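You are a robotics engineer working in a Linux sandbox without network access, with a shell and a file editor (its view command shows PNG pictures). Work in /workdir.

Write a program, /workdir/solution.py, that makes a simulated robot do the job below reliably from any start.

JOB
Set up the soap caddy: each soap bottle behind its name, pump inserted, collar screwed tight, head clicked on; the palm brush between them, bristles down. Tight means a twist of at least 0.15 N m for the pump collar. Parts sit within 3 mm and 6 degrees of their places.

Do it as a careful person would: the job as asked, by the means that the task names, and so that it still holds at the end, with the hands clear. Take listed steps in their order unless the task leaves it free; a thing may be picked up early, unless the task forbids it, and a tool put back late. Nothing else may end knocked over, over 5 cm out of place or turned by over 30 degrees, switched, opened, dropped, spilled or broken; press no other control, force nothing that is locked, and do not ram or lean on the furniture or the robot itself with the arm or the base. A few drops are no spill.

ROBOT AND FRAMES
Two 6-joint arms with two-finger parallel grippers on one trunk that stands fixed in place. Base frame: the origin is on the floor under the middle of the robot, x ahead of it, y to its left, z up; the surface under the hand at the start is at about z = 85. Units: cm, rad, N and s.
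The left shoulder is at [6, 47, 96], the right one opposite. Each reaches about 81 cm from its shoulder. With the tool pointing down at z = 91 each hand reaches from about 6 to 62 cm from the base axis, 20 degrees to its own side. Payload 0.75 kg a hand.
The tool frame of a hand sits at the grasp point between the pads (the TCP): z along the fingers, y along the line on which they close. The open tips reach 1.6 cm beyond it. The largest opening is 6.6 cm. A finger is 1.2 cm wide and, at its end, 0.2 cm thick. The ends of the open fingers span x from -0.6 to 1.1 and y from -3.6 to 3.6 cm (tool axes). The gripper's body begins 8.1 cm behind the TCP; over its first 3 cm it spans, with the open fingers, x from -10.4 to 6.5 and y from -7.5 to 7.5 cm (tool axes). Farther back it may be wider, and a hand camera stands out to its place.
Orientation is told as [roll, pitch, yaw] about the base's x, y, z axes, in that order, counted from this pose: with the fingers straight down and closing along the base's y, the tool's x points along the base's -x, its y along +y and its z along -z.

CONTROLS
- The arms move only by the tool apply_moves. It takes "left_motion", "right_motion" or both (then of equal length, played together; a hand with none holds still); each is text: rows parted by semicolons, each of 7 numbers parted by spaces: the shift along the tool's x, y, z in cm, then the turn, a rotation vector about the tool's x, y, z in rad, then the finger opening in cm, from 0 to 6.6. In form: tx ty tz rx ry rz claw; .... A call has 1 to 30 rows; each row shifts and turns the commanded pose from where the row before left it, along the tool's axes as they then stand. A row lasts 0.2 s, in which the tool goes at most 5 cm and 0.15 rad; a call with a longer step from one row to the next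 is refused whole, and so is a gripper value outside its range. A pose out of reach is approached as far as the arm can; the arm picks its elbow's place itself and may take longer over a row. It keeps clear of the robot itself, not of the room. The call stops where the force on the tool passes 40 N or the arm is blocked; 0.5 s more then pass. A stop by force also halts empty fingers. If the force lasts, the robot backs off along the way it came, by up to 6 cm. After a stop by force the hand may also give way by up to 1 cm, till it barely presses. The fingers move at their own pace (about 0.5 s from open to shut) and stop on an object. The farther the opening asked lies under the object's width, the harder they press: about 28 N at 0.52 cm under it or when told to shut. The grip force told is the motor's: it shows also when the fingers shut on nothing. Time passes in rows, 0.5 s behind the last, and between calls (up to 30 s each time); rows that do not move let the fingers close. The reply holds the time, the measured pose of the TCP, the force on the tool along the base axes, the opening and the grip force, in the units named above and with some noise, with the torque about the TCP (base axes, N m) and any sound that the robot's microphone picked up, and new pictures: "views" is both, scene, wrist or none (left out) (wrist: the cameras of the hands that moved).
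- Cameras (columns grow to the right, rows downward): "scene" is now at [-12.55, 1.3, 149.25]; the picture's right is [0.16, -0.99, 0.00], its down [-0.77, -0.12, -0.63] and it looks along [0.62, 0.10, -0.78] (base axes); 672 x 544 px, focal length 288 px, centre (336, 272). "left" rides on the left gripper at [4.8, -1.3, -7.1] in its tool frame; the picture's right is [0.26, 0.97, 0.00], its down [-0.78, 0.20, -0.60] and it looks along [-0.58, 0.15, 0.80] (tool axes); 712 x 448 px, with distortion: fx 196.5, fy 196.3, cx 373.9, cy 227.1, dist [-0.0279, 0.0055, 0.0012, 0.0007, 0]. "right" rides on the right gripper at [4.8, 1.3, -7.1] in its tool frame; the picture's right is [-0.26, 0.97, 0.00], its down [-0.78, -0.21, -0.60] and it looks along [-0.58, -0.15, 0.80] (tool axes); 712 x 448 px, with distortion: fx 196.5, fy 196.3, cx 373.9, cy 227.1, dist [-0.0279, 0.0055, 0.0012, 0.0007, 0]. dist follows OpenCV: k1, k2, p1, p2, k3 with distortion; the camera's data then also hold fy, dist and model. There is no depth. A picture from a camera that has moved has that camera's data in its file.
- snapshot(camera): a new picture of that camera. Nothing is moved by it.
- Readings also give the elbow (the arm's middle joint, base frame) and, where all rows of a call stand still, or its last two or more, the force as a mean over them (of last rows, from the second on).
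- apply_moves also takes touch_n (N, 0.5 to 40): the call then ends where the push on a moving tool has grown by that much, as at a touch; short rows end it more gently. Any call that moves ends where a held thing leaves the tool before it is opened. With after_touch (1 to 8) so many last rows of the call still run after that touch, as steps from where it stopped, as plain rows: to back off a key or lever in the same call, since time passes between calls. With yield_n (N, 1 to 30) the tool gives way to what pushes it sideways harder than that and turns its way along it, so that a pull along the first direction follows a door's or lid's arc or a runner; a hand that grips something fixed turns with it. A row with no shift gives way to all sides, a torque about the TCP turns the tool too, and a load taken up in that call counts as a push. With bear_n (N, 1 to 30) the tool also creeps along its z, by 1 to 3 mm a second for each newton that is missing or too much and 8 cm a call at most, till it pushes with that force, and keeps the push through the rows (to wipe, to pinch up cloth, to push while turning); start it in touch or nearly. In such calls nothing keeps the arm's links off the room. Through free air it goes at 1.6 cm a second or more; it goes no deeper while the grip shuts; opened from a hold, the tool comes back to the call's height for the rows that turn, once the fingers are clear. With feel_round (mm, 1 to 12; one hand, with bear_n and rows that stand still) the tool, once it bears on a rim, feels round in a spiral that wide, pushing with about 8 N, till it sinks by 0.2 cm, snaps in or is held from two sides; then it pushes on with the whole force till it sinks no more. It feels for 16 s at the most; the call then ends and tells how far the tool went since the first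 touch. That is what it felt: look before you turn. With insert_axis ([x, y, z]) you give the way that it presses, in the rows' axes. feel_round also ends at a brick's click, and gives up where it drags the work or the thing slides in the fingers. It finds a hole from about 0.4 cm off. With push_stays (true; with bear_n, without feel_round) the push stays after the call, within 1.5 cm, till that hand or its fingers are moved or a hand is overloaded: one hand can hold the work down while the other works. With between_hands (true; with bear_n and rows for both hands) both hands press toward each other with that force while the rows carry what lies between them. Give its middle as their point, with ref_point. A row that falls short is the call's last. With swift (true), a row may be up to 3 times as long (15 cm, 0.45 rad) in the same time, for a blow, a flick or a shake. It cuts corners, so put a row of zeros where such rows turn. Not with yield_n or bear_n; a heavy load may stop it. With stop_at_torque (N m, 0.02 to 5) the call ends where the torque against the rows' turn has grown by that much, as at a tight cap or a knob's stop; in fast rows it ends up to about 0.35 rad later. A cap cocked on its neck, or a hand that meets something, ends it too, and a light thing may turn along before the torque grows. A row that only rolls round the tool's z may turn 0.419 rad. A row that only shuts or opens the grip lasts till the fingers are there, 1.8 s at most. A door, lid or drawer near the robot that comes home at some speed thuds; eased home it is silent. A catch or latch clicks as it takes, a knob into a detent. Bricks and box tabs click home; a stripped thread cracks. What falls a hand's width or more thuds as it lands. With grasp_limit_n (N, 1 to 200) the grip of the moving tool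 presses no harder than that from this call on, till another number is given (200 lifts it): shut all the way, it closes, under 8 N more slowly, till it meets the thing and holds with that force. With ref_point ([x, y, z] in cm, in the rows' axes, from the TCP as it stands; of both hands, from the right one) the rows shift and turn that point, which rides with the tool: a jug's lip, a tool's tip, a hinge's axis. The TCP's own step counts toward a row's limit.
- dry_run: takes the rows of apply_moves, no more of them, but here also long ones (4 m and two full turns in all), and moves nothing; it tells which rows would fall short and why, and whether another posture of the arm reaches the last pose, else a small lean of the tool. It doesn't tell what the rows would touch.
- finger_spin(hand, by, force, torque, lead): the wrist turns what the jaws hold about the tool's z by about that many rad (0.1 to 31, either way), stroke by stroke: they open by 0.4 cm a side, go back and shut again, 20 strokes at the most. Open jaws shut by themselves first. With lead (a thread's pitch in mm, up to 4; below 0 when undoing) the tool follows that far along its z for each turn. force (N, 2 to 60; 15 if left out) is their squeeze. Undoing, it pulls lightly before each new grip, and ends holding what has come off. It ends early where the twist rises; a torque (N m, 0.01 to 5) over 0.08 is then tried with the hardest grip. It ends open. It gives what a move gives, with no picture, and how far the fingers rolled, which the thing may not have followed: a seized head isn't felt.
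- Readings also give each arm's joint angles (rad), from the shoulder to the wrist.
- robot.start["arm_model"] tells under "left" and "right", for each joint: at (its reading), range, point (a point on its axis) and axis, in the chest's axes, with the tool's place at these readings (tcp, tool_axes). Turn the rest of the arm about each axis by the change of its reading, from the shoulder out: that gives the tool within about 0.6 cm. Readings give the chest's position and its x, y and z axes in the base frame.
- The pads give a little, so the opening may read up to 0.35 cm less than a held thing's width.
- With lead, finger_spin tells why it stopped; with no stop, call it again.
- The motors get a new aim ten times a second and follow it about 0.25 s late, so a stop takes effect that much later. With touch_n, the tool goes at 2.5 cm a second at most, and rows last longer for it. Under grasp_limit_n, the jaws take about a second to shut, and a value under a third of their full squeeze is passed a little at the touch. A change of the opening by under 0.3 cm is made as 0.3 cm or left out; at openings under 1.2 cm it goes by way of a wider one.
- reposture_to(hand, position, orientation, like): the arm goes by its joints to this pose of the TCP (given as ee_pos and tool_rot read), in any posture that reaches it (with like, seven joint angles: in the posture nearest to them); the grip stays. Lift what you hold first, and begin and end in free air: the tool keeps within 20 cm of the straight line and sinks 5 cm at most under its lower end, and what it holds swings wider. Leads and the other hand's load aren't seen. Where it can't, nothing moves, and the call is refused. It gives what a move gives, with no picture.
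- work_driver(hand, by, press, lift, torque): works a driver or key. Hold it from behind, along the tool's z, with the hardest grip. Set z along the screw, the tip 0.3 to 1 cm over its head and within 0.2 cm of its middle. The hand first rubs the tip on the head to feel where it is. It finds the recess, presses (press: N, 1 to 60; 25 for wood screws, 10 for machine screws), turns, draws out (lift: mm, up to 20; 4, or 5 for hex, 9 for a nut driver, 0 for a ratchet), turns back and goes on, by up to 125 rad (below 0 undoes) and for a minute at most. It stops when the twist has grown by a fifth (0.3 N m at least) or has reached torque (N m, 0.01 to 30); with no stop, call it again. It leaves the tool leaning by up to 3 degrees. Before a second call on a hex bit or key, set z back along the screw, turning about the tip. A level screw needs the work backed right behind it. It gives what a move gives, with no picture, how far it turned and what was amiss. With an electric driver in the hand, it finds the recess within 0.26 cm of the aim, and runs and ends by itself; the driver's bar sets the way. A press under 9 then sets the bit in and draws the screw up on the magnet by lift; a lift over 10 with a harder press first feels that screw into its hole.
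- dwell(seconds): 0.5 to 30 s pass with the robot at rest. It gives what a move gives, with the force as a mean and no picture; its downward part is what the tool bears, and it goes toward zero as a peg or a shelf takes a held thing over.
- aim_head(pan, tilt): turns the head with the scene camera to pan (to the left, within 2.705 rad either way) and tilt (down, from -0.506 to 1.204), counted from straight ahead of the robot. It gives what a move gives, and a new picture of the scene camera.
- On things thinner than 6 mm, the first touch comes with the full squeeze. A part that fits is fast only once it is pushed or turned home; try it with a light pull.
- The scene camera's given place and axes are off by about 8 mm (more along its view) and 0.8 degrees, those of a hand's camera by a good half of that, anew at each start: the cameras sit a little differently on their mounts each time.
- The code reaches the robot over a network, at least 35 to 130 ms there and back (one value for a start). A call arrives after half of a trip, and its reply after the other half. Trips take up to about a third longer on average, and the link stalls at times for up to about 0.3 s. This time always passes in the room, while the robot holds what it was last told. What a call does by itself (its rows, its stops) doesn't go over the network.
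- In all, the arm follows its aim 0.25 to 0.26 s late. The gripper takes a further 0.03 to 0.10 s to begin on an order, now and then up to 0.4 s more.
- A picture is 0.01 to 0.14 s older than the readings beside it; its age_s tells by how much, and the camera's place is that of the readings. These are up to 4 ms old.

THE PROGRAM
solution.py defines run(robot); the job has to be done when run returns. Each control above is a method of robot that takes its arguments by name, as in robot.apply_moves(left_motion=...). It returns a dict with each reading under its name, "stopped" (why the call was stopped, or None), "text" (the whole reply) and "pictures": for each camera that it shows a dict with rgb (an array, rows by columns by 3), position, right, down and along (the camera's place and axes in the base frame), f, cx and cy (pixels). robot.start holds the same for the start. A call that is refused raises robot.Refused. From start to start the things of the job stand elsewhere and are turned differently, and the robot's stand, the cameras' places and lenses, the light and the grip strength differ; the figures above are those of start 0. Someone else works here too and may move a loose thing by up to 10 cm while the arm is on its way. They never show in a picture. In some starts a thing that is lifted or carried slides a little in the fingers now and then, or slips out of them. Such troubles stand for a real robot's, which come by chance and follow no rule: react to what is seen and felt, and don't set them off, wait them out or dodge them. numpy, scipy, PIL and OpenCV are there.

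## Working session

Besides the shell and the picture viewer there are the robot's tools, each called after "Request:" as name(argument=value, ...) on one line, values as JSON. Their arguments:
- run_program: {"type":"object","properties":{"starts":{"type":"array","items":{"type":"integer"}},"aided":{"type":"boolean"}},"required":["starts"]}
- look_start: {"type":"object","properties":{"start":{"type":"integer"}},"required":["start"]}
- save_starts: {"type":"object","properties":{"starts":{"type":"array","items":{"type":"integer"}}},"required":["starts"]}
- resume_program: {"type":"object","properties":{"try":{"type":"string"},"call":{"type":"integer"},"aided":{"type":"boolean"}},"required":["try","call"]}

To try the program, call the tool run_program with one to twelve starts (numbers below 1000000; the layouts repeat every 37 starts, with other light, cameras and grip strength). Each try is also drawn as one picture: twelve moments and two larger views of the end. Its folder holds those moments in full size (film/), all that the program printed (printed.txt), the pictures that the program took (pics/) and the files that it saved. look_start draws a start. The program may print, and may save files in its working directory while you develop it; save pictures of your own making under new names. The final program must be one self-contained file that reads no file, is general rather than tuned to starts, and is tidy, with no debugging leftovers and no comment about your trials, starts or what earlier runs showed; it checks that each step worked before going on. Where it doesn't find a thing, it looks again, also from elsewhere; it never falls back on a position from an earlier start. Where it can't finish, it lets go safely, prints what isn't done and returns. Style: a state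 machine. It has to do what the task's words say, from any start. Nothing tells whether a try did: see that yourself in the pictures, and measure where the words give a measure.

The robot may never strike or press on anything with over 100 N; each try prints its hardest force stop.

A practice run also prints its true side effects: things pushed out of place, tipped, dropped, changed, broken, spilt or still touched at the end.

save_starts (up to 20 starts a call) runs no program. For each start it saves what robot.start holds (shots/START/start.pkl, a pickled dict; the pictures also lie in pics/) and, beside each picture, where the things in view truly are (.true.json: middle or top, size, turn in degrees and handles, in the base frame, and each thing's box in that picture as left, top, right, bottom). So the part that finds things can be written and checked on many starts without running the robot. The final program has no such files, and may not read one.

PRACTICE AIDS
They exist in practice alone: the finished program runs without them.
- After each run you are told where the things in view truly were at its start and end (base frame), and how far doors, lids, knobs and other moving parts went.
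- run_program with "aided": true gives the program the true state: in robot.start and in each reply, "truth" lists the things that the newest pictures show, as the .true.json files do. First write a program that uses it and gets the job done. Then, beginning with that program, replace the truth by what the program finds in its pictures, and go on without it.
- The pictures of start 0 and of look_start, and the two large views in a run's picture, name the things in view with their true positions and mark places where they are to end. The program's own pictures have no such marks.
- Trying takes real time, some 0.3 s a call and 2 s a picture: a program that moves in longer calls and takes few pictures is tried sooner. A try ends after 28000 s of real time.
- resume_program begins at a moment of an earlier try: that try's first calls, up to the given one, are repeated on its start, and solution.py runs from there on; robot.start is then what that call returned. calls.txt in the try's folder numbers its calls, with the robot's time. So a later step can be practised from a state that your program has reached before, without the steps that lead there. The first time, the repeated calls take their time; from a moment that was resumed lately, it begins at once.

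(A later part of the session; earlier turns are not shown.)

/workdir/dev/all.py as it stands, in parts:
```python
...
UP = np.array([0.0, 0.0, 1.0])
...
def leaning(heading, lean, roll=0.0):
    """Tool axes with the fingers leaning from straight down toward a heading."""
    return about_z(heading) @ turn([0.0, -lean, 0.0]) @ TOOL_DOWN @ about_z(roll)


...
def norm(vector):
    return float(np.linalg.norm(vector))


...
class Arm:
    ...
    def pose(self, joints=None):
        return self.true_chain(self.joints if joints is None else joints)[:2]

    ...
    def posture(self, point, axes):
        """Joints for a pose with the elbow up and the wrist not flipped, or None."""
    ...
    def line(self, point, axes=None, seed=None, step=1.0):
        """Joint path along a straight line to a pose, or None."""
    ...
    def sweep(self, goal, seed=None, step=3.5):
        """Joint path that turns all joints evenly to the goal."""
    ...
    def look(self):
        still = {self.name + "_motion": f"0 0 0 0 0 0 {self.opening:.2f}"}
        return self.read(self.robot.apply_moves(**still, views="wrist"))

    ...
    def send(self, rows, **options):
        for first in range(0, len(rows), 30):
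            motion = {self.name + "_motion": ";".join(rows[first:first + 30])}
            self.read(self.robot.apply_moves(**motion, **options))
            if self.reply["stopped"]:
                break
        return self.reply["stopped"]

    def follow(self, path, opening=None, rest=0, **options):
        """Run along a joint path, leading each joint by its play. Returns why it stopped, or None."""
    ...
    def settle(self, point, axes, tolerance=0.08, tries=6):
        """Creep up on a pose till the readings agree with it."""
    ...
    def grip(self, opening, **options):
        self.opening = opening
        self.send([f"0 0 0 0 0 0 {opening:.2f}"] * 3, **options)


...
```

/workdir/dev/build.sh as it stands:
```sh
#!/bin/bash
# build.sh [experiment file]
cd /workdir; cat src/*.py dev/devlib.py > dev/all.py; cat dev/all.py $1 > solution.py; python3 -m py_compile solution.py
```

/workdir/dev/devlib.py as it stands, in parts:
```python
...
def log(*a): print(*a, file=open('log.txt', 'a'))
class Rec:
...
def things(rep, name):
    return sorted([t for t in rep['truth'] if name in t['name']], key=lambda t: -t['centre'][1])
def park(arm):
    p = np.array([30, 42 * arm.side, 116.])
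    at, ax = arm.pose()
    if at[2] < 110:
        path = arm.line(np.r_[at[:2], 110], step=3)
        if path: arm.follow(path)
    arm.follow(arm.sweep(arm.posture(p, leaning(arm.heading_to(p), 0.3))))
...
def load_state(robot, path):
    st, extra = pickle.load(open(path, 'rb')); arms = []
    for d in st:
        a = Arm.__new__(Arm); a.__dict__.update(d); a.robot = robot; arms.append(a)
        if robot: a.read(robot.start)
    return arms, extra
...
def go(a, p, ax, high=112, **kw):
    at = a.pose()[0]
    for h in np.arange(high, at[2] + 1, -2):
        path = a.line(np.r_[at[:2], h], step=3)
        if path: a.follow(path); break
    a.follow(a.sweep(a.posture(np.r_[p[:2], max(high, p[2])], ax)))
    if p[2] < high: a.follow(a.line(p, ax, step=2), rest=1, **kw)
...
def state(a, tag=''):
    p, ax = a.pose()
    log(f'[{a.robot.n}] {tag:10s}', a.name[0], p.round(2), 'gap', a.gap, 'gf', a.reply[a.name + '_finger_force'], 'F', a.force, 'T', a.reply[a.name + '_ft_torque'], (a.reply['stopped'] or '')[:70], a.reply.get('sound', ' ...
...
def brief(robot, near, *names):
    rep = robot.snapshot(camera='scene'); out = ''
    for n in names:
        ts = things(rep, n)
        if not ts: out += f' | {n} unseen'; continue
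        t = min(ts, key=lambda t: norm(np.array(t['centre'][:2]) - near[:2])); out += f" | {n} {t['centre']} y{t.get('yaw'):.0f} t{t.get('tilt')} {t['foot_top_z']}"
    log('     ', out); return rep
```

Request:
resume_program(try="013_start1", call=221, aided=true)

```text
start 1: the program ran to its end; ended at 354 s after 35 calls; force stops 0; side effects: sc collar1 is still touched; picture: runs/014_start1/film.png
truly, at the start (base frame, cm): soap caddy middle [43.2, 7.5, 86.5], turned -87.0 degrees; dish soap bottle middle [32.6, 29.3, 90.8], turned -65.0 degrees; pump insert middle [43.7, -14.6, 91.9], turned -74.0 degrees; hand soap bottle middle [42.7, 28.0, 90.8], turned 165.0 degrees; pump insert middle [45.2, -20.0, 91.9], turned -74.0 degrees; palm brush middle [31.7, -11.2, 88.7], turned -87.0 degrees; pump collar middle [34.9, 12.5, 85.9], turned 97.0 degrees; pump head middle [31.8, 7.5, 86.1], turned -93.0 degrees; pump collar middle [32.7, 17.9, 85.9], turned -94.0 degrees; pump head middle [31.8, 1.6, 86.1], turned -60.0 degrees; pump stand middle [44.4, -17.3, 89.7], turned -74.0 degrees; scrubbing brush middle [60.7, 28.1, 89.2], turned -20.0 degrees
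truly, at the end (base frame, cm): soap caddy middle [43.0, 7.5, 86.5], turned -86.0 degrees; dish soap bottle middle [42.6, 14.8, 91.7], turned 17.0 degrees; pump insert middle [42.7, 14.6, 95.1], turned 64.0 degrees; hand soap bottle middle [43.6, 0.1, 91.6], turned 176.0 degrees; pump insert middle [45.1, -20.1, 91.9], turned -73.0 degrees; palm brush middle [31.7, -11.2, 88.7], turned -87.0 degrees; pump collar middle [34.9, 12.5, 85.9], turned 97.0 degrees; pump head middle [31.8, 7.5, 86.1], turned -93.0 degrees; pump collar middle [42.8, 14.5, 97.5], turned 85.0 degrees; pump head middle [31.8, 1.6, 86.1], turned -60.0 degrees; scrubbing brush middle [60.7, 28.1, 89.2], turned -20.0 degrees; dish cloth middle [66.2, 1.8, 85.3], its own corners [[52.5, 14.0, 85.5], [53.8, -10.9, 85.3], [78.8, -10.0, 85.5], [77.7, 15.0, 85.4]], 100% lying open; sink stopper middle [59.0, 40.0, 86.9], turned -90.0 degrees; pump stand middle [44.4, -17.4, 89.7], turned -73.0 degrees; rice cooker heat dial middle [73.3, -16.0, 90.2], turned to 210.0 degrees (shut 210.0, open 0.0)
truly, parts that move: left store cupboard door turns from 0 (shut) to 108 (open) degrees: 0 at the start, 0 to 0 on the way, 0 at the end; rice cooker heat dial turns from 210 (shut) to 0 (open) degrees: 210 at the start, 210 to 210 on the way, 210 at the end
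```

```bash
cd /workdir && tail -1 runs/014_start1/calls.txt; cut -c1-200 runs/014_start1/log.txt
```

```text
256 353.9 s snapshot
[1] ease       l [42.72 14.82 98.65] gap 3.32 gf 33.4 F [-1.7  1.7  3. ] T [-0.18, -0.23, 0.04]  
[2] back       l [42.51 14.87 98.18] gap 4.43 gf 0.1 F [-1.   0.7 -0.6] T [0.06, -0.01, -0.04]  
       | collar [42.6, 15.1, 97.5] y-167 t0 [96.6, 98.4] | dish soap [42.6, 15.1, 91.6] y-74 t0 [85.8, 97.4]
[4] shut       l [42.5  14.86 98.17] gap 3.32 gf 33.0 F [-1.79  1.84  0.23] T [-0.13, -0.03, -0.05]  
[5] turn       l [42.76 15.02 98.16] gap 3.32 gf 33.2 F [-2.3  2.4 -0.1] T [0.09, -0.18, 0.03]  
       | collar [42.9, 14.9, 97.6] y22 t2 [96.6, 98.5] | dish soap [42.7, 14.9, 91.7] y177 t2 [85.8, 97.6]
[7] turn       l [42.84 15.   98.17] gap 3.32 gf 33.0 F [0.28 1.68 0.73] T [0.06, -0.15, 0.02]  
       | collar [42.9, 14.8, 97.6] y-1 t2 [96.6, 98.5] | dish soap [42.7, 14.9, 91.7] y169 t2 [85.8, 97.6]
[9] turn       l [42.91 14.95 98.18] gap 3.32 gf 32.7 F [-0.03  1.56  0.37] T [-0.01, -0.24, 0.06]  
       | collar [42.9, 14.8, 97.6] y-24 t2 [96.6, 98.5] | dish soap [42.7, 14.9, 91.7] y157 t2 [85.8, 97.6]
[11] turn       l [42.89 14.92 98.16] gap 3.32 gf 32.9 F [0.14 1.11 0.18] T [-0.05, -0.27, 0.05]  
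       | collar [42.8, 14.7, 97.5] y-47 t2 [96.6, 98.5] | dish soap [42.6, 14.9, 91.7] y151 t2 [85.8, 97.6]
[13] turn       l [42.83 14.82 98.15] gap 3.32 gf 33.1 F [ 0.43 -0.38  0.  ] T [-0.1, -0.17, 0.04]  
       | collar [42.7, 14.7, 97.5] y-70 t2 [96.6, 98.5] | dish soap [42.5, 14.9, 91.7] y132 t2 [85.8, 97.6]
[15] turn       l [42.76 14.75 98.14] gap 3.32 gf 32.5 F [ 2.23 -1.82  0.64] T [-0.13, -0.1, 0.07]  
       | collar [42.6, 14.7, 97.5] y-93 t2 [96.5, 98.5] | dish soap [42.5, 14.9, 91.7] y109 t2 [85.8, 97.6]
[17] back       l [42.61 14.83 97.94] gap 4.43 gf 0.1 F [ 0.5 -0.3  0. ] T [-0.06, 0.05, -0.02]  
       | collar [42.4, 15.1, 97.5] y-92 t0 [96.6, 98.4] | dish soap [42.4, 15.1, 91.6] y109 t0 [85.8, 97.4]
[19] shut       l [42.62 14.78 97.92] gap 3.29 gf 33.4 F [ 1.24 -0.75  1.02] T [-0.01, 0.0, -0.04]  
[20] turn       l [42.57 14.84 97.94] gap 3.29 gf 33.0 F [-0.44  0.85  1.58] T [0.08, -0.04, 0.02]  
       | collar [42.6, 15.1, 97.5] y-114 t1 [96.5, 98.4] | dish soap [42.5, 15.1, 91.6] y106 t1 [85.8, 97.5]
[22] turn       l [42.57 14.85 97.95] gap 3.29 gf 33.5 F [-0.47  0.96  1.8 ] T [0.1, -0.11, 0.03]  
       | collar [42.7, 15.1, 97.5] y-137 t1 [96.5, 98.4] | dish soap [42.6, 15.1, 91.7] y104 t1 [85.8, 97.5]
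[24] turn       l [42.61 14.81 97.96] gap 3.29 gf 32.8 F [0.71 0.1  2.51] T [0.02, -0.1, 0.04]  
       | collar [42.9, 15.0, 97.5] y-160 t2 [96.5, 98.4] | dish soap [42.7, 15.0, 91.7] y95 t2 [85.8, 97.5]
[26] turn       l [42.54 14.89 97.97] gap 3.29 gf 32.6 F [-1.61  2.08  0.54] T [-0.03, -0.07, -0.01]  
       | collar [42.8, 14.9, 97.5] y177 t2 [96.5, 98.5] | dish soap [42.6, 15.0, 91.7] y86 t2 [85.8, 97.6]
[28] turn       l [42.58 14.84 97.99] gap 3.29 gf 33.7 F [-1.31  2.43  1.23] T [0.07, -0.11, -0.01]  
       | collar [42.9, 14.8, 97.5] y154 t3 [96.5, 98.5] | dish soap [42.6, 14.8, 91.7] y63 t3 [85.8, 97.6]
[30] turn       l [42.62 14.86 97.99] gap 3.29 gf 33.1 F [-0.62  1.89  0.25] T [0.04, -0.07, 0.06]  
       | collar [42.9, 14.7, 97.5] y131 t3 [96.5, 98.5] | dish soap [42.6, 14.8, 91.7] y51 t3 [85.8, 97.7]
[32] turn       l [42.65 14.85 97.96] gap 3.29 gf 32.9 F [0.71 1.26 0.66] T [0.14, -0.11, 0.04]  
       | collar [42.9, 14.6, 97.5] y108 t3 [96.5, 98.5] | dish soap [42.6, 14.8, 91.7] y37 t3 [85.8, 97.7]
[34] turn       l [42.69 14.85 97.96] gap 3.29 gf 32.9 F [ 1.76 -0.05  0.82] T [0.0, -0.26, 0.04]  
       | collar [42.8, 14.5, 97.5] y85 t3 [96.5, 98.5] | dish soap [42.6, 14.8, 91.7] y17 t3 [85.7, 97.7]
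```

```bash
cd /workdir && cat > dev/e6.py <<'E'
def run(robot):
    robot = Rec(robot)
    (L, R), caddy = load_state(robot, '/workdir/runs/009_start1/state.pkl')
    t = np.array([42.7, 14.9, 98.6])
    def turns(n, d=.2):
        for k in range(n):
            L.send([f'0 0 0 0 0 {d} 0'] * 2 + ['0 0 0 0 0 0 0'] * 2); state(L, 'turn'); brief(robot, t, 'collar', 'dish soap')
    for k in range(2):
        L.send(['0 0 -1.0 0 0 0 0'] * 2)
        L.send(['0 0 0 0 0 0 4.4'] * 2 + ['0 0 0 0 0 -.4 4.4'] * (11 if k == 0 else 10))
        L.grip(0); L.send(['0 0 .5 0 0 0 0'] * 5 + ['0 0 0 0 0 0 0'] * 2); state(L, 'press')
        if k == 0: L.send(['0 0 0 0 0 0.3 0'] * 8); state(L, 'turn'); brief(robot, t, 'collar', 'dish soap')
        turns(4 if k == 0 else 11)
E
dev/build.sh dev/e6.py
```

```text
(no output)
```

Request:
resume_program(try="013_start1", call=221, aided=true)

```text
start 1: the program ran to its end; ended at 361 s after 40 calls; force stops 0; side effects: sc dish is still touched; sc collar1 is still touched; picture: runs/015_start1/film.png
truly, at the start (base frame, cm): soap caddy middle [43.2, 7.5, 86.5], turned -87.0 degrees; dish soap bottle middle [32.6, 29.3, 90.8], turned -65.0 degrees; pump insert middle [43.7, -14.6, 91.9], turned -74.0 degrees; hand soap bottle middle [42.7, 28.0, 90.8], turned 165.0 degrees; pump insert middle [45.2, -20.0, 91.9], turned -74.0 degrees; palm brush middle [31.7, -11.2, 88.7], turned -87.0 degrees; pump collar middle [34.9, 12.5, 85.9], turned 97.0 degrees; pump head middle [31.8, 7.5, 86.1], turned -93.0 degrees; pump collar middle [32.7, 17.9, 85.9], turned -94.0 degrees; pump head middle [31.8, 1.6, 86.1], turned -60.0 degrees; pump stand middle [44.4, -17.3, 89.7], turned -74.0 degrees; scrubbing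 brush middle [60.7, 28.1, 89.2], turned -20.0 degrees
truly, at the end (base frame, cm): soap caddy middle [43.1, 7.5, 86.5], turned -86.0 degrees; dish soap bottle middle [42.7, 14.9, 91.6], turned -96.0 degrees; pump insert middle [42.6, 14.8, 94.9], turned -49.0 degrees; hand soap bottle middle [43.7, 0.1, 91.6], turned 175.0 degrees; pump insert middle [45.1, -20.1, 91.9], turned -73.0 degrees; palm brush middle [31.7, -11.2, 88.7], turned -87.0 degrees; pump collar middle [34.9, 12.5, 85.9], turned 97.0 degrees; pump head middle [31.8, 7.5, 86.1], turned -93.0 degrees; pump collar middle [42.7, 14.8, 97.2], turned 68.0 degrees; pump head middle [31.8, 1.6, 86.1], turned -60.0 degrees; scrubbing brush middle [60.7, 28.1, 89.2], turned -20.0 degrees; dish cloth middle [66.2, 1.8, 85.3], its own corners [[52.5, 14.0, 85.5], [53.8, -10.9, 85.3], [78.8, -10.0, 85.5], [77.7, 15.0, 85.4]], 100% lying open; sink stopper middle [59.0, 40.0, 86.9], turned -90.0 degrees; pump stand middle [44.4, -17.4, 89.7], turned -73.0 degrees; rice cooker heat dial middle [73.3, -16.0, 90.2], turned to 210.0 degrees (shut 210.0, open 0.0)
truly, parts that move: rice cooker heat dial turns from 210 (shut) to 0 (open) degrees: 210 at the start, 210 to 210 on the way, 210 at the end
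```

```bash
cd /workdir && tail -1 runs/015_start1/calls.txt; cut -c1-200 runs/015_start1/log.txt
```

```text
261 361.0 s snapshot
[4] press      l [42.81 14.67 98.05] gap 3.32 gf 32.6 F [-0.22  1.79 20.57] T [0.2, 0.19, -0.02]  
[5] turn       l [42.62 14.78 97.93] gap 3.32 gf 31.7 F [-3.2  4.1 18.2] T [0.0, 0.06, 0.07]  
       | collar [42.8, 14.6, 97.5] y55 t2 [96.5, 98.4] | dish soap [42.7, 14.8, 91.6] y-75 t2 [85.7, 97.5]
[7] turn       l [42.64 14.79 97.9 ] gap 3.32 gf 32.1 F [-3.43  4.47 18.37] T [0.07, 0.07, 0.08]  
       | collar [42.8, 14.6, 97.5] y32 t2 [96.5, 98.4] | dish soap [42.7, 14.8, 91.7] y-75 t2 [85.8, 97.6]
[9] turn       l [42.68 14.78 97.89] gap 3.29 gf 32.3 F [-3.61  4.6  17.64] T [0.09, 0.1, 0.06]  
       | collar [42.7, 14.5, 97.4] y9 t2 [96.5, 98.4] | dish soap [42.7, 14.8, 91.7] y-75 t2 [85.8, 97.6]
[11] turn       l [42.67 14.76 97.87] gap 3.32 gf 32.2 F [-2.93  3.76 17.57] T [0.02, 0.11, 0.03]  
       | collar [42.7, 14.5, 97.4] y-14 t2 [96.4, 98.4] | dish soap [42.7, 14.7, 91.7] y-75 t2 [85.7, 97.6]
[13] turn       l [42.7  14.82 97.81] gap 3.32 gf 32.8 F [-1.66  3.25 17.06] T [0.13, 0.2, 0.09]  
       | collar [42.6, 14.6, 97.4] y-37 t2 [96.4, 98.4] | dish soap [42.6, 14.8, 91.6] y-76 t2 [85.7, 97.6]
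[18] press      l [42.8  14.56 97.6 ] gap 3.27 gf 33.1 F [-0.73  2.97 20.88] T [0.15, 0.2, -0.07]  
[19] turn       l [42.75 14.59 97.58] gap 3.27 gf 33.1 F [-2.2   2.66 18.54] T [-0.11, 0.15, 0.08]  
       | collar [42.7, 14.6, 97.4] y-62 t2 [96.4, 98.3] | dish soap [42.7, 14.8, 91.6] y-78 t2 [85.8, 97.5]
[21] turn       l [42.7  14.62 97.53] gap 3.27 gf 33.2 F [-2.46  3.92 18.48] T [0.03, 0.13, 0.07]  
       | collar [42.7, 14.6, 97.3] y-86 t2 [96.4, 98.3] | dish soap [42.7, 14.8, 91.6] y-78 t2 [85.8, 97.5]
[23] turn       l [42.68 14.69 97.46] gap 3.27 gf 33.1 F [-4.03  5.12 19.15] T [0.08, 0.09, 0.1]  
       | collar [42.8, 14.7, 97.3] y-109 t1 [96.4, 98.3] | dish soap [42.7, 14.8, 91.6] y-79 t1 [85.8, 97.5]
[25] turn       l [42.69 14.72 97.43] gap 3.27 gf 32.5 F [-3.27  4.18 19.64] T [0.11, 0.16, 0.07]  
       | collar [42.8, 14.7, 97.3] y-132 t1 [96.3, 98.3] | dish soap [42.7, 14.8, 91.6] y-79 t1 [85.8, 97.5]
[27] turn       l [42.69 14.73 97.41] gap 3.27 gf 32.9 F [-2.45  3.19 18.83] T [0.11, 0.07, 0.05]  
       | collar [42.8, 14.7, 97.3] y-155 t2 [96.3, 98.2] | dish soap [42.7, 14.8, 91.6] y-79 t2 [85.7, 97.5]
[29] turn       l [42.72 14.73 97.41] gap 3.27 gf 33.2 F [-1.88  2.59 19.35] T [0.04, 0.04, 0.02]  
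       | collar [42.8, 14.6, 97.3] y-178 t2 [96.3, 98.2] | dish soap [42.7, 14.8, 91.6] y-80 t2 [85.8, 97.5]
[31] turn       l [42.71 14.73 97.38] gap 3.27 gf 32.6 F [-2.38  3.18 17.49] T [-0.03, 0.09, 0.06]  
       | collar [42.8, 14.6, 97.3] y159 t2 [96.3, 98.2] | dish soap [42.7, 14.8, 91.6] y-80 t2 [85.8, 97.5]
[33] turn       l [42.71 14.75 97.36] gap 3.27 gf 32.8 F [-0.64  2.67 18.6 ] T [0.1, 0.2, 0.05]  
       | collar [42.7, 14.6, 97.2] y136 t2 [96.3, 98.2] | dish soap [42.7, 14.8, 91.6] y-80 t2 [85.8, 97.5]
[35] turn       l [42.71 14.76 97.33] gap 3.27 gf 33.4 F [-1.8   3.2  19.32] T [0.0, 0.17, 0.07]  
       | collar [42.7, 14.6, 97.2] y113 t2 [96.3, 98.2] | dish soap [42.7, 14.8, 91.6] y-80 t2 [85.8, 97.5]
[37] turn       l [42.68 14.84 97.3 ] gap 3.27 gf 32.7 F [-1.78  3.89 18.66] T [0.03, 0.28, 0.08]  
       | collar [42.7, 14.7, 97.2] y90 t1 [96.3, 98.2] | dish soap [42.7, 14.8, 91.6] y-91 t1 [85.8, 97.5]
[39] turn       l [42.75 14.93 97.22] gap 3.27 gf 32.5 F [-2.28  4.18 18.55] T [0.18, 0.26, 0.11]  
       | collar [42.7, 14.8, 97.2] y68 t1 [96.2, 98.1] | dish soap [42.7, 14.9, 91.6] y-96 t1 [85.8, 97.4]
```

```bash
cd /workdir && cat > dev/e6.py <<'E'
def run(robot):
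    robot = Rec(robot)
    (L, R), caddy = load_state(robot, '/workdir/runs/009_start1/state.pkl')
    t = np.array([42.7, 14.9, 98.6])
    def turns(n, d=.2):
        for k in range(n):
            L.send([f'0 0 0 0 0 {d} 0'] * 2 + ['0 0 0 0 0 0 0'] * 2); state(L, 'turn'); brief(robot, t, 'collar', 'dish soap')
    L.send(['0 0 -1.0 0 0 0 0'] * 2)
    L.send(['0 0 0 0 0 0 4.4'] * 2 + ['0 0 -.15 0 0 -.4 4.4'] * 11)
    L.grip(0); state(L, 'shut'); L.send(['0 0 .5 0 0 0 0'] * 5 + ['0 0 0 0 0 0 0'] * 2); state(L, 'press')
    turns(9)
    log(robot.last['text'][-300:])
    L.send(['0 0 .4 0 0 0 0'] * 3 + ['0 0 0 0 0 0 0'] * 2); state(L, 'press')
    turns(3)
    L.look()
E
dev/build.sh dev/e6.py
```

```text
(no output)
```

Request:
resume_program(try="015_start1", call=261, aided=true)

```text
start 1: the program ran to its end; ended at 388 s after 30 calls; force stops 0; side effects: sc collar1 is still touched; picture: runs/016_start1/film.png
truly, at the start (base frame, cm): soap caddy middle [43.2, 7.5, 86.5], turned -87.0 degrees; dish soap bottle middle [32.6, 29.3, 90.8], turned -65.0 degrees; pump insert middle [43.7, -14.6, 91.9], turned -74.0 degrees; hand soap bottle middle [42.7, 28.0, 90.8], turned 165.0 degrees; pump insert middle [45.2, -20.0, 91.9], turned -74.0 degrees; palm brush middle [31.7, -11.2, 88.7], turned -87.0 degrees; pump collar middle [34.9, 12.5, 85.9], turned 97.0 degrees; pump head middle [31.8, 7.5, 86.1], turned -93.0 degrees; pump collar middle [32.7, 17.9, 85.9], turned -94.0 degrees; pump head middle [31.8, 1.6, 86.1], turned -60.0 degrees; pump stand middle [44.4, -17.3, 89.7], turned -74.0 degrees; scrubbing brush middle [60.7, 28.1, 89.2], turned -20.0 degrees
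truly, at the end (base frame, cm): soap caddy middle [43.1, 7.5, 86.5], turned -86.0 degrees; dish soap bottle middle [42.7, 14.9, 91.6], turned 82.0 degrees; pump insert middle [42.8, 14.9, 94.9], turned 130.0 degrees; hand soap bottle middle [43.7, 0.0, 91.6], turned 175.0 degrees; pump insert middle [45.1, -20.1, 91.9], turned -73.0 degrees; palm brush middle [31.7, -11.2, 88.7], turned -87.0 degrees; pump collar middle [34.9, 12.5, 85.9], turned 97.0 degrees; pump head middle [31.8, 7.5, 86.1], turned -93.0 degrees; pump collar middle [42.8, 14.9, 97.1], turned 161.0 degrees; pump head middle [31.8, 1.6, 86.1], turned -60.0 degrees; scrubbing brush middle [60.7, 28.1, 89.2], turned -20.0 degrees; dish cloth middle [66.2, 1.8, 85.3], its own corners [[52.5, 14.0, 85.5], [53.8, -10.9, 85.3], [78.8, -10.0, 85.5], [77.7, 15.0, 85.4]], 100% lying open; sink stopper middle [59.0, 40.0, 86.9], turned -90.0 degrees; pump stand middle [44.4, -17.4, 89.7], turned -73.0 degrees; rice cooker heat dial middle [73.3, -16.0, 90.2], turned to 210.0 degrees (shut 210.0, open 0.0)
truly, parts that move: rice cooker heat dial turns from 210 (shut) to 0 (open) degrees: 210 at the start, 210 to 210 on the way, 210 at the end
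```

```bash
cd /workdir && tail -1 runs/016_start1/calls.txt; cut -c1-200 runs/016_start1/log.txt | grep -e '^\[' -e '|'
```

```text
291 387.8 s apply_moves
[3] shut       l [42.39 14.75 98.74] gap 3.35 gf 33.5 F [-1.92  1.64 -0.15] T [0.05, 0.03, -0.03]  
[4] press      l [42.77 14.54 98.6 ] gap 3.32 gf 32.5 F [ 0.23  1.7  18.62] T [0.12, 0.18, 0.02]  
[5] turn       l [42.72 14.55 98.55] gap 3.32 gf 32.0 F [-0.37  1.56 18.86] T [0.07, 0.17, 0.07]  
       | collar [42.7, 14.7, 97.2] y49 t1 [96.2, 98.1] | dish soap [42.7, 14.8, 91.6] y-91 t1 [85.8, 97.5]
[7] turn       l [42.65 14.6  98.53] gap 3.32 gf 32.5 F [-1.57  2.4  18.03] T [0.07, 0.17, 0.08]  
       | collar [42.7, 14.8, 97.1] y26 t1 [96.2, 98.1] | dish soap [42.7, 14.8, 91.6] y-91 t1 [85.8, 97.5]
[9] turn       l [42.62 14.65 98.5 ] gap 3.32 gf 32.5 F [-3.29  3.38 18.02] T [0.13, 0.13, 0.06]  
       | collar [42.8, 14.8, 97.1] y3 t1 [96.2, 98.0] | dish soap [42.7, 14.8, 91.6] y-92 t1 [85.8, 97.5]
[11] turn       l [42.63 14.72 98.49] gap 3.32 gf 32.3 F [-4.44  4.71 17.91] T [0.12, 0.02, 0.2]  
       | collar [42.8, 14.8, 97.1] y-19 t1 [96.2, 98.1] | dish soap [42.8, 14.9, 91.6] y-100 t1 [85.8, 97.5]
[13] turn       l [42.66 14.72 98.49] gap 3.32 gf 31.9 F [-2.93  3.27 18.77] T [0.13, 0.03, 0.13]  
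       | collar [42.9, 14.7, 97.1] y-42 t2 [96.2, 98.1] | dish soap [42.8, 14.9, 91.7] y-123 t2 [85.7, 97.6]
[15] turn       l [42.69 14.73 98.51] gap 3.32 gf 32.7 F [-3.38  3.72 17.87] T [0.01, -0.06, 0.14]  
       | collar [42.9, 14.6, 97.2] y-64 t2 [96.2, 98.1] | dish soap [42.8, 14.8, 91.7] y-145 t2 [85.8, 97.6]
[17] turn       l [42.69 14.72 98.5 ] gap 3.32 gf 32.7 F [-2.95  3.07 18.51] T [0.05, 0.04, 0.15]  
       | collar [42.8, 14.5, 97.2] y-87 t3 [96.2, 98.2] | dish soap [42.8, 14.8, 91.7] y-167 t3 [85.8, 97.6]
[19] turn       l [42.67 14.67 98.51] gap 3.32 gf 31.7 F [-1.48  1.49 19.11] T [0.04, 0.23, 0.1]  
       | collar [42.8, 14.4, 97.2] y-109 t3 [96.2, 98.2] | dish soap [42.7, 14.7, 91.7] y171 t3 [85.7, 97.7]
[21] turn       l [42.63 14.65 98.5 ] gap 3.32 gf 32.2 F [-1.82  2.1  18.06] T [-0.05, 0.26, 0.17]  
       | collar [42.7, 14.4, 97.2] y-132 t3 [96.2, 98.2] | dish soap [42.7, 14.7, 91.7] y148 t3 [85.7, 97.7]
[23] press      l [42.75 14.6  98.39] gap 3.32 gf 32.5 F [-1.69  2.69 27.44] T [0.02, 0.29, 0.15]  
[24] turn       l [42.77 14.71 98.3 ] gap 3.32 gf 33.0 F [-3.58  4.61 23.45] T [0.07, 0.34, 0.2]  
       | collar [42.7, 14.5, 97.2] y-154 t3 [96.2, 98.2] | dish soap [42.7, 14.7, 91.7] y126 t3 [85.7, 97.7]
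[26] turn       l [42.85 14.99 98.09] gap 3.29 gf 31.7 F [-4.56  7.15 22.8 ] T [0.21, 0.24, 0.19]  
       | collar [42.7, 14.8, 97.1] y-175 t1 [96.2, 98.0] | dish soap [42.7, 14.9, 91.6] y105 t1 [85.8, 97.4]
[28] turn       l [42.92 15.   98.05] gap 3.29 gf 32.1 F [-2.34  4.56 25.88] T [0.33, 0.22, 0.2]  
       | collar [42.8, 14.9, 97.1] y162 t0 [96.2, 98.0] | dish soap [42.7, 14.9, 91.6] y82 t0 [85.8, 97.4]
```

```bash
cd /workdir && cat dev/reach.py | head -20; python3 - <<'E'
import json,glob,numpy as np
rows=[]
for s in range(37):
    T={}
    for f in glob.glob(f'shots/{s}/pics/*.true.json'):
        d=json.load(open(f)); d=d if isinstance(d,list) else d.get('things',d)
        for t in d: T[(t['name'],round(t['centre'][0]),round(t['centre'][1]))]=t
    g=lambda n:[t for k,t in T.items() if n in k[0]]
    c=g('caddy')[0]; y=np.radians(c['yaw']); u=np.array([np.cos(y),np.sin(y)]); u*=np.sign(u[1]); cc=np.array(c['centre'][:2])
    Ls,Rs=np.array([6,47.]),np.array([6,-47.]); d=lambda a,b:np.linalg.norm(np.array(a)[:2]-b)
    hl,hr=cc+7.5*u,cc-7.5*u
    al=np.degrees(np.arctan2(*(hl-Rs)[::-1])-np.arctan2(-u[0],u[1]))
    rows.append((d(hl,Rs),s,d(hl,Ls),d(hr,Ls),d(hr,Rs),al,sorted(round(d(t['centre'],Ls)) for t in g('insert')),sorted(round(d(t['centre'],Rs)) for t in g('insert')),[(round(d(t['centre'],Ls)),round(d(t['centre'],Rs))) for t in g('collar')],[(round(d(t['centre'],Ls)),round(d(t['centre'],Rs))) for t in g('head')],[(round(d(t['centre'],Ls)),round(d(t['centre'],Rs))) for t in g('palm')]))
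for r in sorted(rows): print('Rl %.0f s%d Ll %.0f Lr %.0f Rr %.0f a%.0f insL%s R%s col%s hd%s br%s'%r)
E
```

```text
import json,numpy as np
S={'L':np.array([6,47]),'R':np.array([6,-47])}
for s in range(37):
    T={}
    for c in ['scene','left','right']:
        for t in json.load(open(f'shots/{s}/pics/000_{c}.true.json'))['things']: T[(t['name'],tuple(t['centre']))]=t
    g=lambda n:sorted([np.array(k[1][:2]) for k in T if n in k[0]],key=lambda p:-p[1])
    c=[t for t in T.values() if t['name']=='soap caddy'][0];a=np.radians(c['yaw']);u=np.array([np.cos(a),np.sin(a)]);u*=np.sign(u[1]);C=np.array(c['centre'][:2])
    f=lambda p:'%2.0f/%2.0f'%tuple(np.linalg.norm(p-S[h]) for h in 'LR')
    print('%2d'%s,'holes',f(C+7.3*u),f(C),f(C-7.3*u),'| bot',*map(f,g('bottle')),'| ins',*map(f,g('insert')),'| col',*map(f,g('collar')),'| head',*map(f,g('head')),'| br',*map(f,g('palm')))
Rl 63 s33 Ll 56 Lr 68 Rr 51 a57 insL[78, 82] R[41, 44] col[(52, 56), (45, 63)] hd[(62, 47), (67, 43)] br[(85, 51)]
Rl 64 s2 Ll 57 Lr 70 Rr 54 a46 insL[76, 81] R[33, 37] col[(51, 59), (42, 71)] hd[(60, 46), (66, 42)] br[(85, 49)]
Rl 64 s36 Ll 57 Lr 70 Rr 55 a44 insL[82, 87] R[41, 43] col[(52, 55), (45, 66)] hd[(59, 50), (72, 39)] br[(85, 30)]
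Rl 65 s4 Ll 60 Lr 71 Rr 53 a59 insL[82, 86] R[42, 46] col[(54, 53), (46, 65)] hd[(62, 50), (67, 43)] br[(90, 31)]
Rl 66 s11 Ll 56 Lr 68 Rr 54 a56 insL[80, 85] R[47, 48] col[(48, 61), (42, 71)] hd[(58, 52), (64, 44)] br[(72, 39)]
Rl 66 s29 Ll 55 Lr 68 Rr 56 a47 insL[80, 85] R[49, 52] col[(50, 59), (39, 69)] hd[(55, 52), (63, 46)] br[(82, 41)]
Rl 67 s27 Ll 59 Lr 69 Rr 54 a62 insL[78, 83] R[43, 47] col[(55, 54), (49, 61)] hd[(60, 49), (66, 44)] br[(74, 40)]
Rl 67 s9 Ll 61 Lr 72 Rr 56 a48 insL[81, 86] R[52, 53] col[(57, 60), (49, 63)] hd[(60, 53), (72, 46)] br[(84, 36)]
Rl 68 s32 Ll 54 Lr 66 Rr 57 a49 insL[77, 82] R[45, 49] col[(45, 62), (40, 69)] hd[(56, 52), (62, 47)] br[(68, 42)]
Rl 68 s0 Ll 63 Lr 75 Rr 59 a42 insL[81, 87] R[49, 51] col[(57, 75), (59, 56)] hd[(53, 60), (72, 43)] br[(94, 62)]
Rl 70 s24 Ll 56 Lr 64 Rr 56 a68 insL[80, 86] R[50, 51] col[(48, 62), (43, 67)] hd[(54, 55), (63, 46)] br[(76, 42)]
Rl 70 s7 Ll 51 Lr 62 Rr 58 a58 insL[72, 77] R[46, 50] col[(46, 66), (39, 72)] hd[(53, 58), (60, 48)] br[(81, 55)]
Rl 70 s26 Ll 60 Lr 70 Rr 58 a58 insL[86, 91] R[48, 48] col[(58, 56), (52, 63)] hd[(78, 54), (72, 48)] br[(80, 37)]
Rl 70 s25 Ll 52 Lr 64 Rr 59 a52 insL[73, 79] R[41, 44] col[(53, 59), (47, 65)] hd[(56, 52), (61, 49)] br[(76, 34)]
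Rl 71 s10 Ll 56 Lr 67 Rr 59 a53 insL[76, 81] R[43, 46] col[(50, 60), (42, 75)] hd[(59, 51), (65, 44)] br[(90, 49)]
Rl 72 s21 Ll 60 Lr 68 Rr 59 a65 insL[83, 88] R[52, 54] col[(51, 62), (49, 77)] hd[(57, 55), (64, 52)] br[(76, 45)]
Rl 72 s1 Ll 49 Lr 60 Rr 60 a56 insL[72, 78] R[48, 50] col[(45, 66), (39, 70)] hd[(47, 60), (52, 55)] br[(64, 44)]
Rl 73 s23 Ll 51 Lr 63 Rr 63 a47 insL[65, 71] R[43, 47] col[(47, 66), (45, 83)] hd[(52, 58), (56, 51)] br[(80, 37)]
Rl 74 s15 Ll 48 Lr 60 Rr 64 a47 insL[71, 75] R[52, 56] col[(40, 69), (34, 76)] hd[(47, 63), (53, 56)] br[(67, 45)]
Rl 74 s28 Ll 61 Lr 72 Rr 64 a45 insL[85, 89] R[53, 57] col[(56, 63), (49, 72)] hd[(61, 59), (68, 57)] br[(80, 46)]
Rl 74 s34 Ll 49 Lr 60 Rr 62 a57 insL[67, 72] R[49, 52] col[(41, 67), (36, 74)] hd[(49, 61), (57, 49)] br[(77, 64)]
Rl 75 s19 Ll 52 Lr 62 Rr 62 a60 insL[65, 70] R[44, 46] col[(45, 62), (47, 69)] hd[(53, 55), (59, 53)] br[(83, 48)]
Rl 75 s16 Ll 58 Lr 66 Rr 61 a66 insL[81, 84] R[55, 59] col[(44, 71), (41, 84)] hd[(53, 60), (62, 55)] br[(73, 51)]
Rl 76 s3 Ll 54 Lr 64 Rr 64 a55 insL[78, 83] R[56, 59] col[(47, 67), (42, 72)] hd[(54, 59), (62, 51)] br[(79, 47)]
Rl 76 s14 Ll 65 Lr 75 Rr 65 a49 insL[76, 81] R[51, 52] col[(52, 66), (53, 72)] hd[(63, 60), (70, 58)] br[(99, 71)]
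Rl 76 s8 Ll 50 Lr 60 Rr 63 a62 insL[67, 72] R[48, 51] col[(40, 70), (38, 78)] hd[(49, 65), (55, 55)] br[(64, 46)]
Rl 76 s12 Ll 51 Lr 59 Rr 62 a70 insL[64, 70] R[44, 46] col[(46, 62), (39, 72)] hd[(54, 56), (59, 52)] br[(79, 58)]
Rl 76 s20 Ll 49 Lr 58 Rr 63 a63 insL[67, 72] R[53, 55] col[(44, 70), (38, 81)] hd[(41, 66), (47, 61)] br[(58, 51)]
Rl 77 s13 Ll 55 Lr 64 Rr 64 a59 insL[76, 79] R[56, 60] col[(46, 67), (46, 74)] hd[(56, 60), (66, 51)] br[(71, 44)]
Rl 77 s5 Ll 57 Lr 67 Rr 65 a54 insL[78, 82] R[53, 56] col[(52, 65), (41, 73)] hd[(49, 72), (65, 53)] br[(76, 41)]
Rl 77 s31 Ll 50 Lr 61 Rr 65 a57 insL[67, 72] R[50, 52] col[(41, 69), (37, 76)] hd[(45, 64), (53, 59)] br[(64, 45)]
Rl 79 s30 Ll 49 Lr 58 Rr 67 a58 insL[65, 69] R[57, 60] col[(42, 68), (37, 73)] hd[(49, 66), (63, 52)] br[(74, 46)]
Rl 80 s6 Ll 54 Lr 64 Rr 69 a52 insL[71, 76] R[61, 64] col[(48, 72), (37, 80)] hd[(50, 65), (60, 54)] br[(70, 53)]
Rl 80 s35 Ll 48 Lr 56 Rr 67 a63 insL[64, 68] R[56, 61] col[(43, 72), (35, 76)] hd[(44, 64), (49, 58)] br[(57, 55)]
Rl 82 s22 Ll 45 Lr 56 Rr 70 a53 insL[69, 72] R[56, 61] col[(39, 74), (32, 80)] hd[(44, 65), (50, 61)] br[(68, 47)]
Rl 82 s18 Ll 54 Lr 63 Rr 70 a54 insL[75, 79] R[55, 59] col[(48, 75), (41, 86)] hd[(53, 67), (62, 59)] br[(70, 51)]
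Rl 83 s17 Ll 51 Lr 59 Rr 70 a63 insL[70, 74] R[55, 59] col[(46, 70), (35, 82)] hd[(55, 61), (59, 55)] br[(67, 47)]
```

```bash
cd /workdir && cat > dev/e7.py <<'E'
def run(robot):
    robot = Rec(robot)
    (L, R), caddy = load_state(robot, '/workdir/runs/009_start1/state.pkl')
    t = np.array([42.7, 14.9, 98.5])
    L.send(['0 0 -1.2 0 0 0 0'] * 2); L.grip(4.6); L.opening = 4.6
    L.follow(L.line(t + [0, 0, 5], L.pose()[1]))
    ax = leaning(-1.5, .5)
    L.follow(L.sweep(L.posture(t + [0, 0, 5], ax)))
    b = np.array([42.7, 14.9, 93.4]); bx = leaning(.55, 1.35); R.opening = 6.6
    go(R, b - 6 * bx[:, 2], bx, high=110); R.follow(R.line(b, bx), rest=1); R.settle(b, bx, .15, 2); state(R, 'at')
    R.grip(0); state(R, 'shut'); brief(robot, t, 'collar', 'dish soap', 'caddy')
    p = t + [0, 0, -.4]
    L.follow(L.line(p, ax), rest=1); L.settle(p, ax, .15, 2); L.grip(0); state(L, 'shut'); brief(robot, t, 'collar', 'dish soap', 'caddy')
    L.look(); R.look()
    p = L.pose()[0]; v = ax.T @ UP * -.04
    for k in range(16):
        L.send([f'0 0 0 {v[0]} {v[1]} {v[2]} 0'] * 2 + ['0 0 0 0 0 0 0'] * 2); state(L, 'turn'); log('       R', R.reply and robot.last['right_ft_torque'], 'yaw', np.degrees(np.arctan2(*L.pose()[1][1::-1, 2])).round(1), [k for k in robot.last if 'sound' in k or 'hear' in k]); brief(robot, t, 'collar', 'dish soap')
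E
dev/build.sh dev/e7.py
```

```text
(no output)
```

Request:
resume_program(try="016_start1", call=291, aided=true)

```text
start 1: the program ran to its end; ended at 439 s after 49 calls; force stops 0; side effects: sc dish is still touched; sc collar1 is still touched; picture: runs/017_start1/film.png
truly, at the start (base frame, cm): soap caddy middle [43.2, 7.5, 86.5], turned -87.0 degrees; dish soap bottle middle [32.6, 29.3, 90.8], turned -65.0 degrees; pump insert middle [43.7, -14.6, 91.9], turned -74.0 degrees; hand soap bottle middle [42.7, 28.0, 90.8], turned 165.0 degrees; pump insert middle [45.2, -20.0, 91.9], turned -74.0 degrees; palm brush middle [31.7, -11.2, 88.7], turned -87.0 degrees; pump collar middle [34.9, 12.5, 85.9], turned 97.0 degrees; pump head middle [31.8, 7.5, 86.1], turned -93.0 degrees; pump collar middle [32.7, 17.9, 85.9], turned -94.0 degrees; pump head middle [31.8, 1.6, 86.1], turned -60.0 degrees; pump stand middle [44.4, -17.3, 89.7], turned -74.0 degrees; scrubbing brush middle [60.7, 28.1, 89.2], turned -20.0 degrees
truly, at the end (base frame, cm): soap caddy middle [43.4, 7.0, 86.5], turned -87.0 degrees; dish soap bottle middle [43.4, 14.6, 92.1], turned 101.0 degrees; pump insert middle [43.8, 14.8, 95.4], turned 148.0 degrees; hand soap bottle middle [43.8, -0.5, 91.6], turned 174.0 degrees; pump insert middle [45.1, -20.1, 91.9], turned -73.0 degrees; palm brush middle [31.7, -11.2, 88.7], turned -87.0 degrees; pump collar middle [34.9, 12.5, 85.9], turned 97.0 degrees; pump head middle [31.8, 7.5, 86.1], turned -93.0 degrees; pump collar middle [43.9, 14.8, 97.5], turned 173.0 degrees; pump head middle [31.8, 1.6, 86.1], turned -60.0 degrees; scrubbing brush middle [60.7, 28.1, 89.2], turned -20.0 degrees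; dish cloth middle [66.2, 1.8, 85.3], its own corners [[52.5, 14.0, 85.5], [53.8, -10.9, 85.3], [78.8, -10.0, 85.5], [77.7, 15.0, 85.4]], 100% lying open; sink stopper middle [59.0, 40.0, 86.9], turned -90.0 degrees; pump stand middle [44.4, -17.4, 89.7], turned -73.0 degrees; rice cooker heat dial middle [73.3, -16.0, 90.2], turned to 210.0 degrees (shut 210.0, open 0.0)
truly, parts that move: rice cooker heat dial turns from 210 (shut) to 0 (open) degrees: 210 at the start, 210 to 210 on the way, 210 at the end
```

```bash
cd /workdir && tail -1 runs/017_start1/calls.txt; cut -c1-200 runs/017_start1/log.txt
```

```text
340 438.8 s snapshot
[8] at         r [42.59 14.96 93.38] gap 6.59 gf 0.1 F [-1.  -3.1  1.2] T [-0.01, -0.02, 0.0]  
[9] shut       r [42.62 14.98 93.43] gap 4.94 gf 32.8 F [-2.26 -3.52  0.66] T [-0.02, -0.01, 0.04]  
       | collar [42.7, 15.1, 97.1] y-176 t0 [96.2, 98.0] | dish soap [42.7, 15.0, 91.6] y105 t0 [85.8, 97.4] | caddy [43.1, 7.5, 86.5] y-86 t0 [85.0, 88.0]
[14] shut       l [42.71 14.79 98.2 ] gap 3.27 gf 32.6 F [ 3.04 -1.1   0.07] T [-0.12, -0.23, 0.15]  
       | collar [42.7, 15.1, 97.1] y-176 t0 [96.2, 98.0] | dish soap [42.7, 15.1, 91.6] y105 t0 [85.8, 97.4] | caddy [43.1, 7.5, 86.5] y-86 t0 [85.0, 88.0]
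[18] turn       l [42.56 14.91 98.34] gap 3.27 gf 32.9 F [-0.59 -0.11 -0.03] T [-0.07, -0.1, 0.42]  
       R [-0.13, -0.09, -0.35] yaw -88.9 []
       | collar [42.6, 15.2, 97.3] y-180 t0 [96.4, 98.2] | dish soap [42.6, 15.1, 91.8] y104 t0 [86.0, 97.6]
[20] turn       l [42.53 14.92 98.43] gap 3.27 gf 33.0 F [-0.82  0.42 -3.97] T [0.1, 0.17, 0.46]  
       R [-0.08, -0.13, -0.43] yaw -93.6 []
       | collar [42.6, 15.2, 97.4] y177 t1 [96.4, 98.3] | dish soap [42.6, 15.1, 91.9] y103 t1 [86.0, 97.7]
[22] turn       l [42.48 14.89 98.45] gap 3.27 gf 33.0 F [-1.61  0.7  -2.63] T [0.02, -0.07, 0.56]  
       R [-0.04, -0.08, -0.49] yaw -98.4 []
       | collar [42.6, 15.2, 97.4] y176 t1 [96.4, 98.3] | dish soap [42.6, 15.1, 91.9] y103 t1 [86.0, 97.7]
[24] turn       l [42.43 14.8  98.45] gap 3.27 gf 32.8 F [-2.    1.   -3.55] T [0.0, -0.07, 0.43]  
       R [-0.05, -0.03, -0.4] yaw -103.2 []
       | collar [42.6, 15.2, 97.4] y176 t1 [96.4, 98.3] | dish soap [42.6, 15.1, 91.9] y103 t1 [86.0, 97.8]
[26] turn       l [42.36 14.73 98.5 ] gap 3.24 gf 32.7 F [-2.03  0.88 -3.2 ] T [-0.1, -0.07, 0.36]  
       R [-0.02, -0.02, -0.34] yaw -107.2 []
       | collar [42.6, 15.2, 97.4] y175 t1 [96.5, 98.4] | dish soap [42.6, 15.1, 91.9] y102 t1 [86.0, 97.8]
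[28] turn       l [42.29 14.65 98.5 ] gap 3.21 gf 32.6 F [-2.74  0.89 -3.15] T [-0.01, -0.06, 0.42]  
       R [-0.09, -0.01, -0.39] yaw -112.2 []
       | collar [42.6, 15.2, 97.4] y174 t1 [96.5, 98.4] | dish soap [42.6, 15.1, 91.9] y102 t1 [86.0, 97.8]
[30] turn       l [42.27 14.53 98.51] gap 3.19 gf 33.1 F [-3.92  0.12 -3.69] T [-0.01, 0.0, 0.38]  
       R [-0.1, 0.03, -0.35] yaw -117.3 []
       | collar [42.7, 15.2, 97.4] y174 t2 [96.5, 98.4] | dish soap [42.6, 15.1, 91.9] y102 t2 [86.0, 97.8]
[32] turn       l [42.19 14.46 98.58] gap 3.13 gf 32.5 F [-4.35  0.26 -3.78] T [-0.07, 0.09, 0.22]  
       R [-0.05, 0.03, -0.21] yaw -121.8 []
       | collar [42.8, 15.2, 97.5] y174 t2 [96.5, 98.4] | dish soap [42.7, 15.1, 92.0] y102 t2 [86.0, 97.9]
[34] turn       l [42.14 14.38 98.56] gap 3.05 gf 33.2 F [-5.07  0.06 -2.86] T [-0.1, -0.01, 0.3]  
       R [0.05, 0.06, -0.3] yaw -126.5 []
       | collar [42.8, 15.2, 97.5] y174 t2 [96.5, 98.4] | dish soap [42.7, 15.0, 92.0] y102 t2 [86.0, 97.9]
[36] turn       l [42.05 14.33 98.58] gap 2.97 gf 33.3 F [-6.    0.64 -3.42] T [-0.1, 0.12, 0.29]  
       R [0.1, 0.06, -0.25] yaw -131.0 []
       | collar [42.9, 15.2, 97.5] y174 t2 [96.5, 98.5] | dish soap [42.7, 15.0, 92.0] y102 t2 [86.0, 97.9]
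[38] turn       l [41.96 14.27 98.58] gap 2.89 gf 33.6 F [-7.61  0.8  -2.71] T [0.0, 0.1, 0.29]  
       R [0.15, 0.05, -0.26] yaw -136.5 []
       | collar [43.0, 15.2, 97.5] y174 t2 [96.5, 98.5] | dish soap [42.8, 15.0, 92.0] y102 t2 [86.0, 97.9]
[40] turn       l [41.98 14.22 98.61] gap 2.78 gf 33.2 F [-7.38  1.42 -2.59] T [0.04, 0.22, 0.26]  
       R [0.08, 0.07, -0.28] yaw -141.7 []
       | collar [43.2, 15.1, 97.5] y173 t3 [96.5, 98.5] | dish soap [42.9, 14.9, 92.0] y102 t3 [86.0, 98.0]
[42] turn       l [41.99 14.19 98.63] gap 2.7 gf 33.2 F [-8.28  1.51 -2.87] T [-0.06, 0.07, 0.38]  
       R [0.19, 0.21, -0.34] yaw -145.3 []
       | collar [43.3, 15.0, 97.5] y173 t3 [96.4, 98.5] | dish soap [43.0, 14.9, 92.0] y102 t3 [86.0, 98.0]
[44] turn       l [41.99 14.17 98.67] gap 2.62 gf 32.7 F [-7.91  1.9  -3.62] T [-0.03, 0.07, 0.38]  
       R [0.16, 0.21, -0.32] yaw -150.3 []
       | collar [43.5, 15.0, 97.5] y173 t4 [96.5, 98.6] | dish soap [43.1, 14.8, 92.0] y101 t4 [86.0, 98.0]
[46] turn       l [42.01 14.18 98.72] gap 2.46 gf 33.2 F [-9.15  2.43 -2.18] T [-0.12, 0.04, 0.2]  
       R [0.25, 0.21, -0.17] yaw -154.8 []
       | collar [43.7, 14.9, 97.5] y173 t5 [96.4, 98.6] | dish soap [43.3, 14.7, 92.1] y101 t5 [86.0, 98.1]
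[48] turn       l [42.05 14.2  98.75] gap 2.32 gf 32.9 F [-9.02  2.86 -4.02] T [-0.22, 0.0, 0.29]  
       R [0.33, 0.34, -0.23] yaw -159.3 []
       | collar [43.9, 14.8, 97.5] y173 t5 [96.4, 98.6] | dish soap [43.4, 14.6, 92.1] y101 t5 [86.0, 98.1]
```

```bash
cd /workdir && cat > dev/e8.py <<'E'
def run(robot):
    robot = Rec(robot)
    (L, R), caddy = load_state(robot, '/workdir/runs/009_start1/state.pkl')
    t = np.array([42.7, 14.9, 98.5])
    L.grip(4.6); R.grip(6.6); L.follow(L.line(t + [0, 0, 7], L.pose()[1]))
    p, ax = R.pose(); R.follow(R.line(p - 7 * ax[:, 2], ax)); park(R); park(L)
    rep = brief(robot, t, 'collar', 'dish soap', 'insert')
    h = things(rep, 'head')[0]; s = np.radians(h['yaw'] - 90); c = np.array(h['centre']) - 1.2 * np.array([np.cos(s), np.sin(s), 0]); p = np.r_[c[:2], 86.9]
    ax = leaning(s - np.pi - .3 + 2 * np.pi, .5); L.opening = 4.
    go(L, p + [0, 0, 4], ax); L.follow(L.line(p, ax), rest=1); L.settle(p, ax, .15, 3); state(L, 'at')
    L.grip(0); state(L, 'shut'); p0 = L.pose()[0]
    L.follow(L.line(np.r_[p[:2], 106], ax, step=2), rest=1); state(L, 'lifted'); L.look(); brief(robot, p, 'head')
    b = np.array(things(rep, 'insert')[0]['centre']); t = np.r_[b[:2], p0[2] + 16.6]
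    ax = leaning(-0.5, .5)
    L.follow(L.sweep(L.posture(t + [0, 0, 1.5], ax))); L.follow(L.line(t, ax), rest=1); L.settle(t, ax, .12, 4); state(L, 'over'); L.look(); brief(robot, t, 'head', 'insert')
    for k in range(7):
        L.follow(L.line(np.r_[t[:2], L.pose()[0][2] - .8], ax, step=.3), rest=2); state(L, 'down'); log([l for l in robot.last['text'].split('\n') if 'sound' in l or 'click' in l]); brief(robot, t, 'head', 'insert')
    L.look()
E
dev/build.sh dev/e8.py
```

```text
(no output)
```

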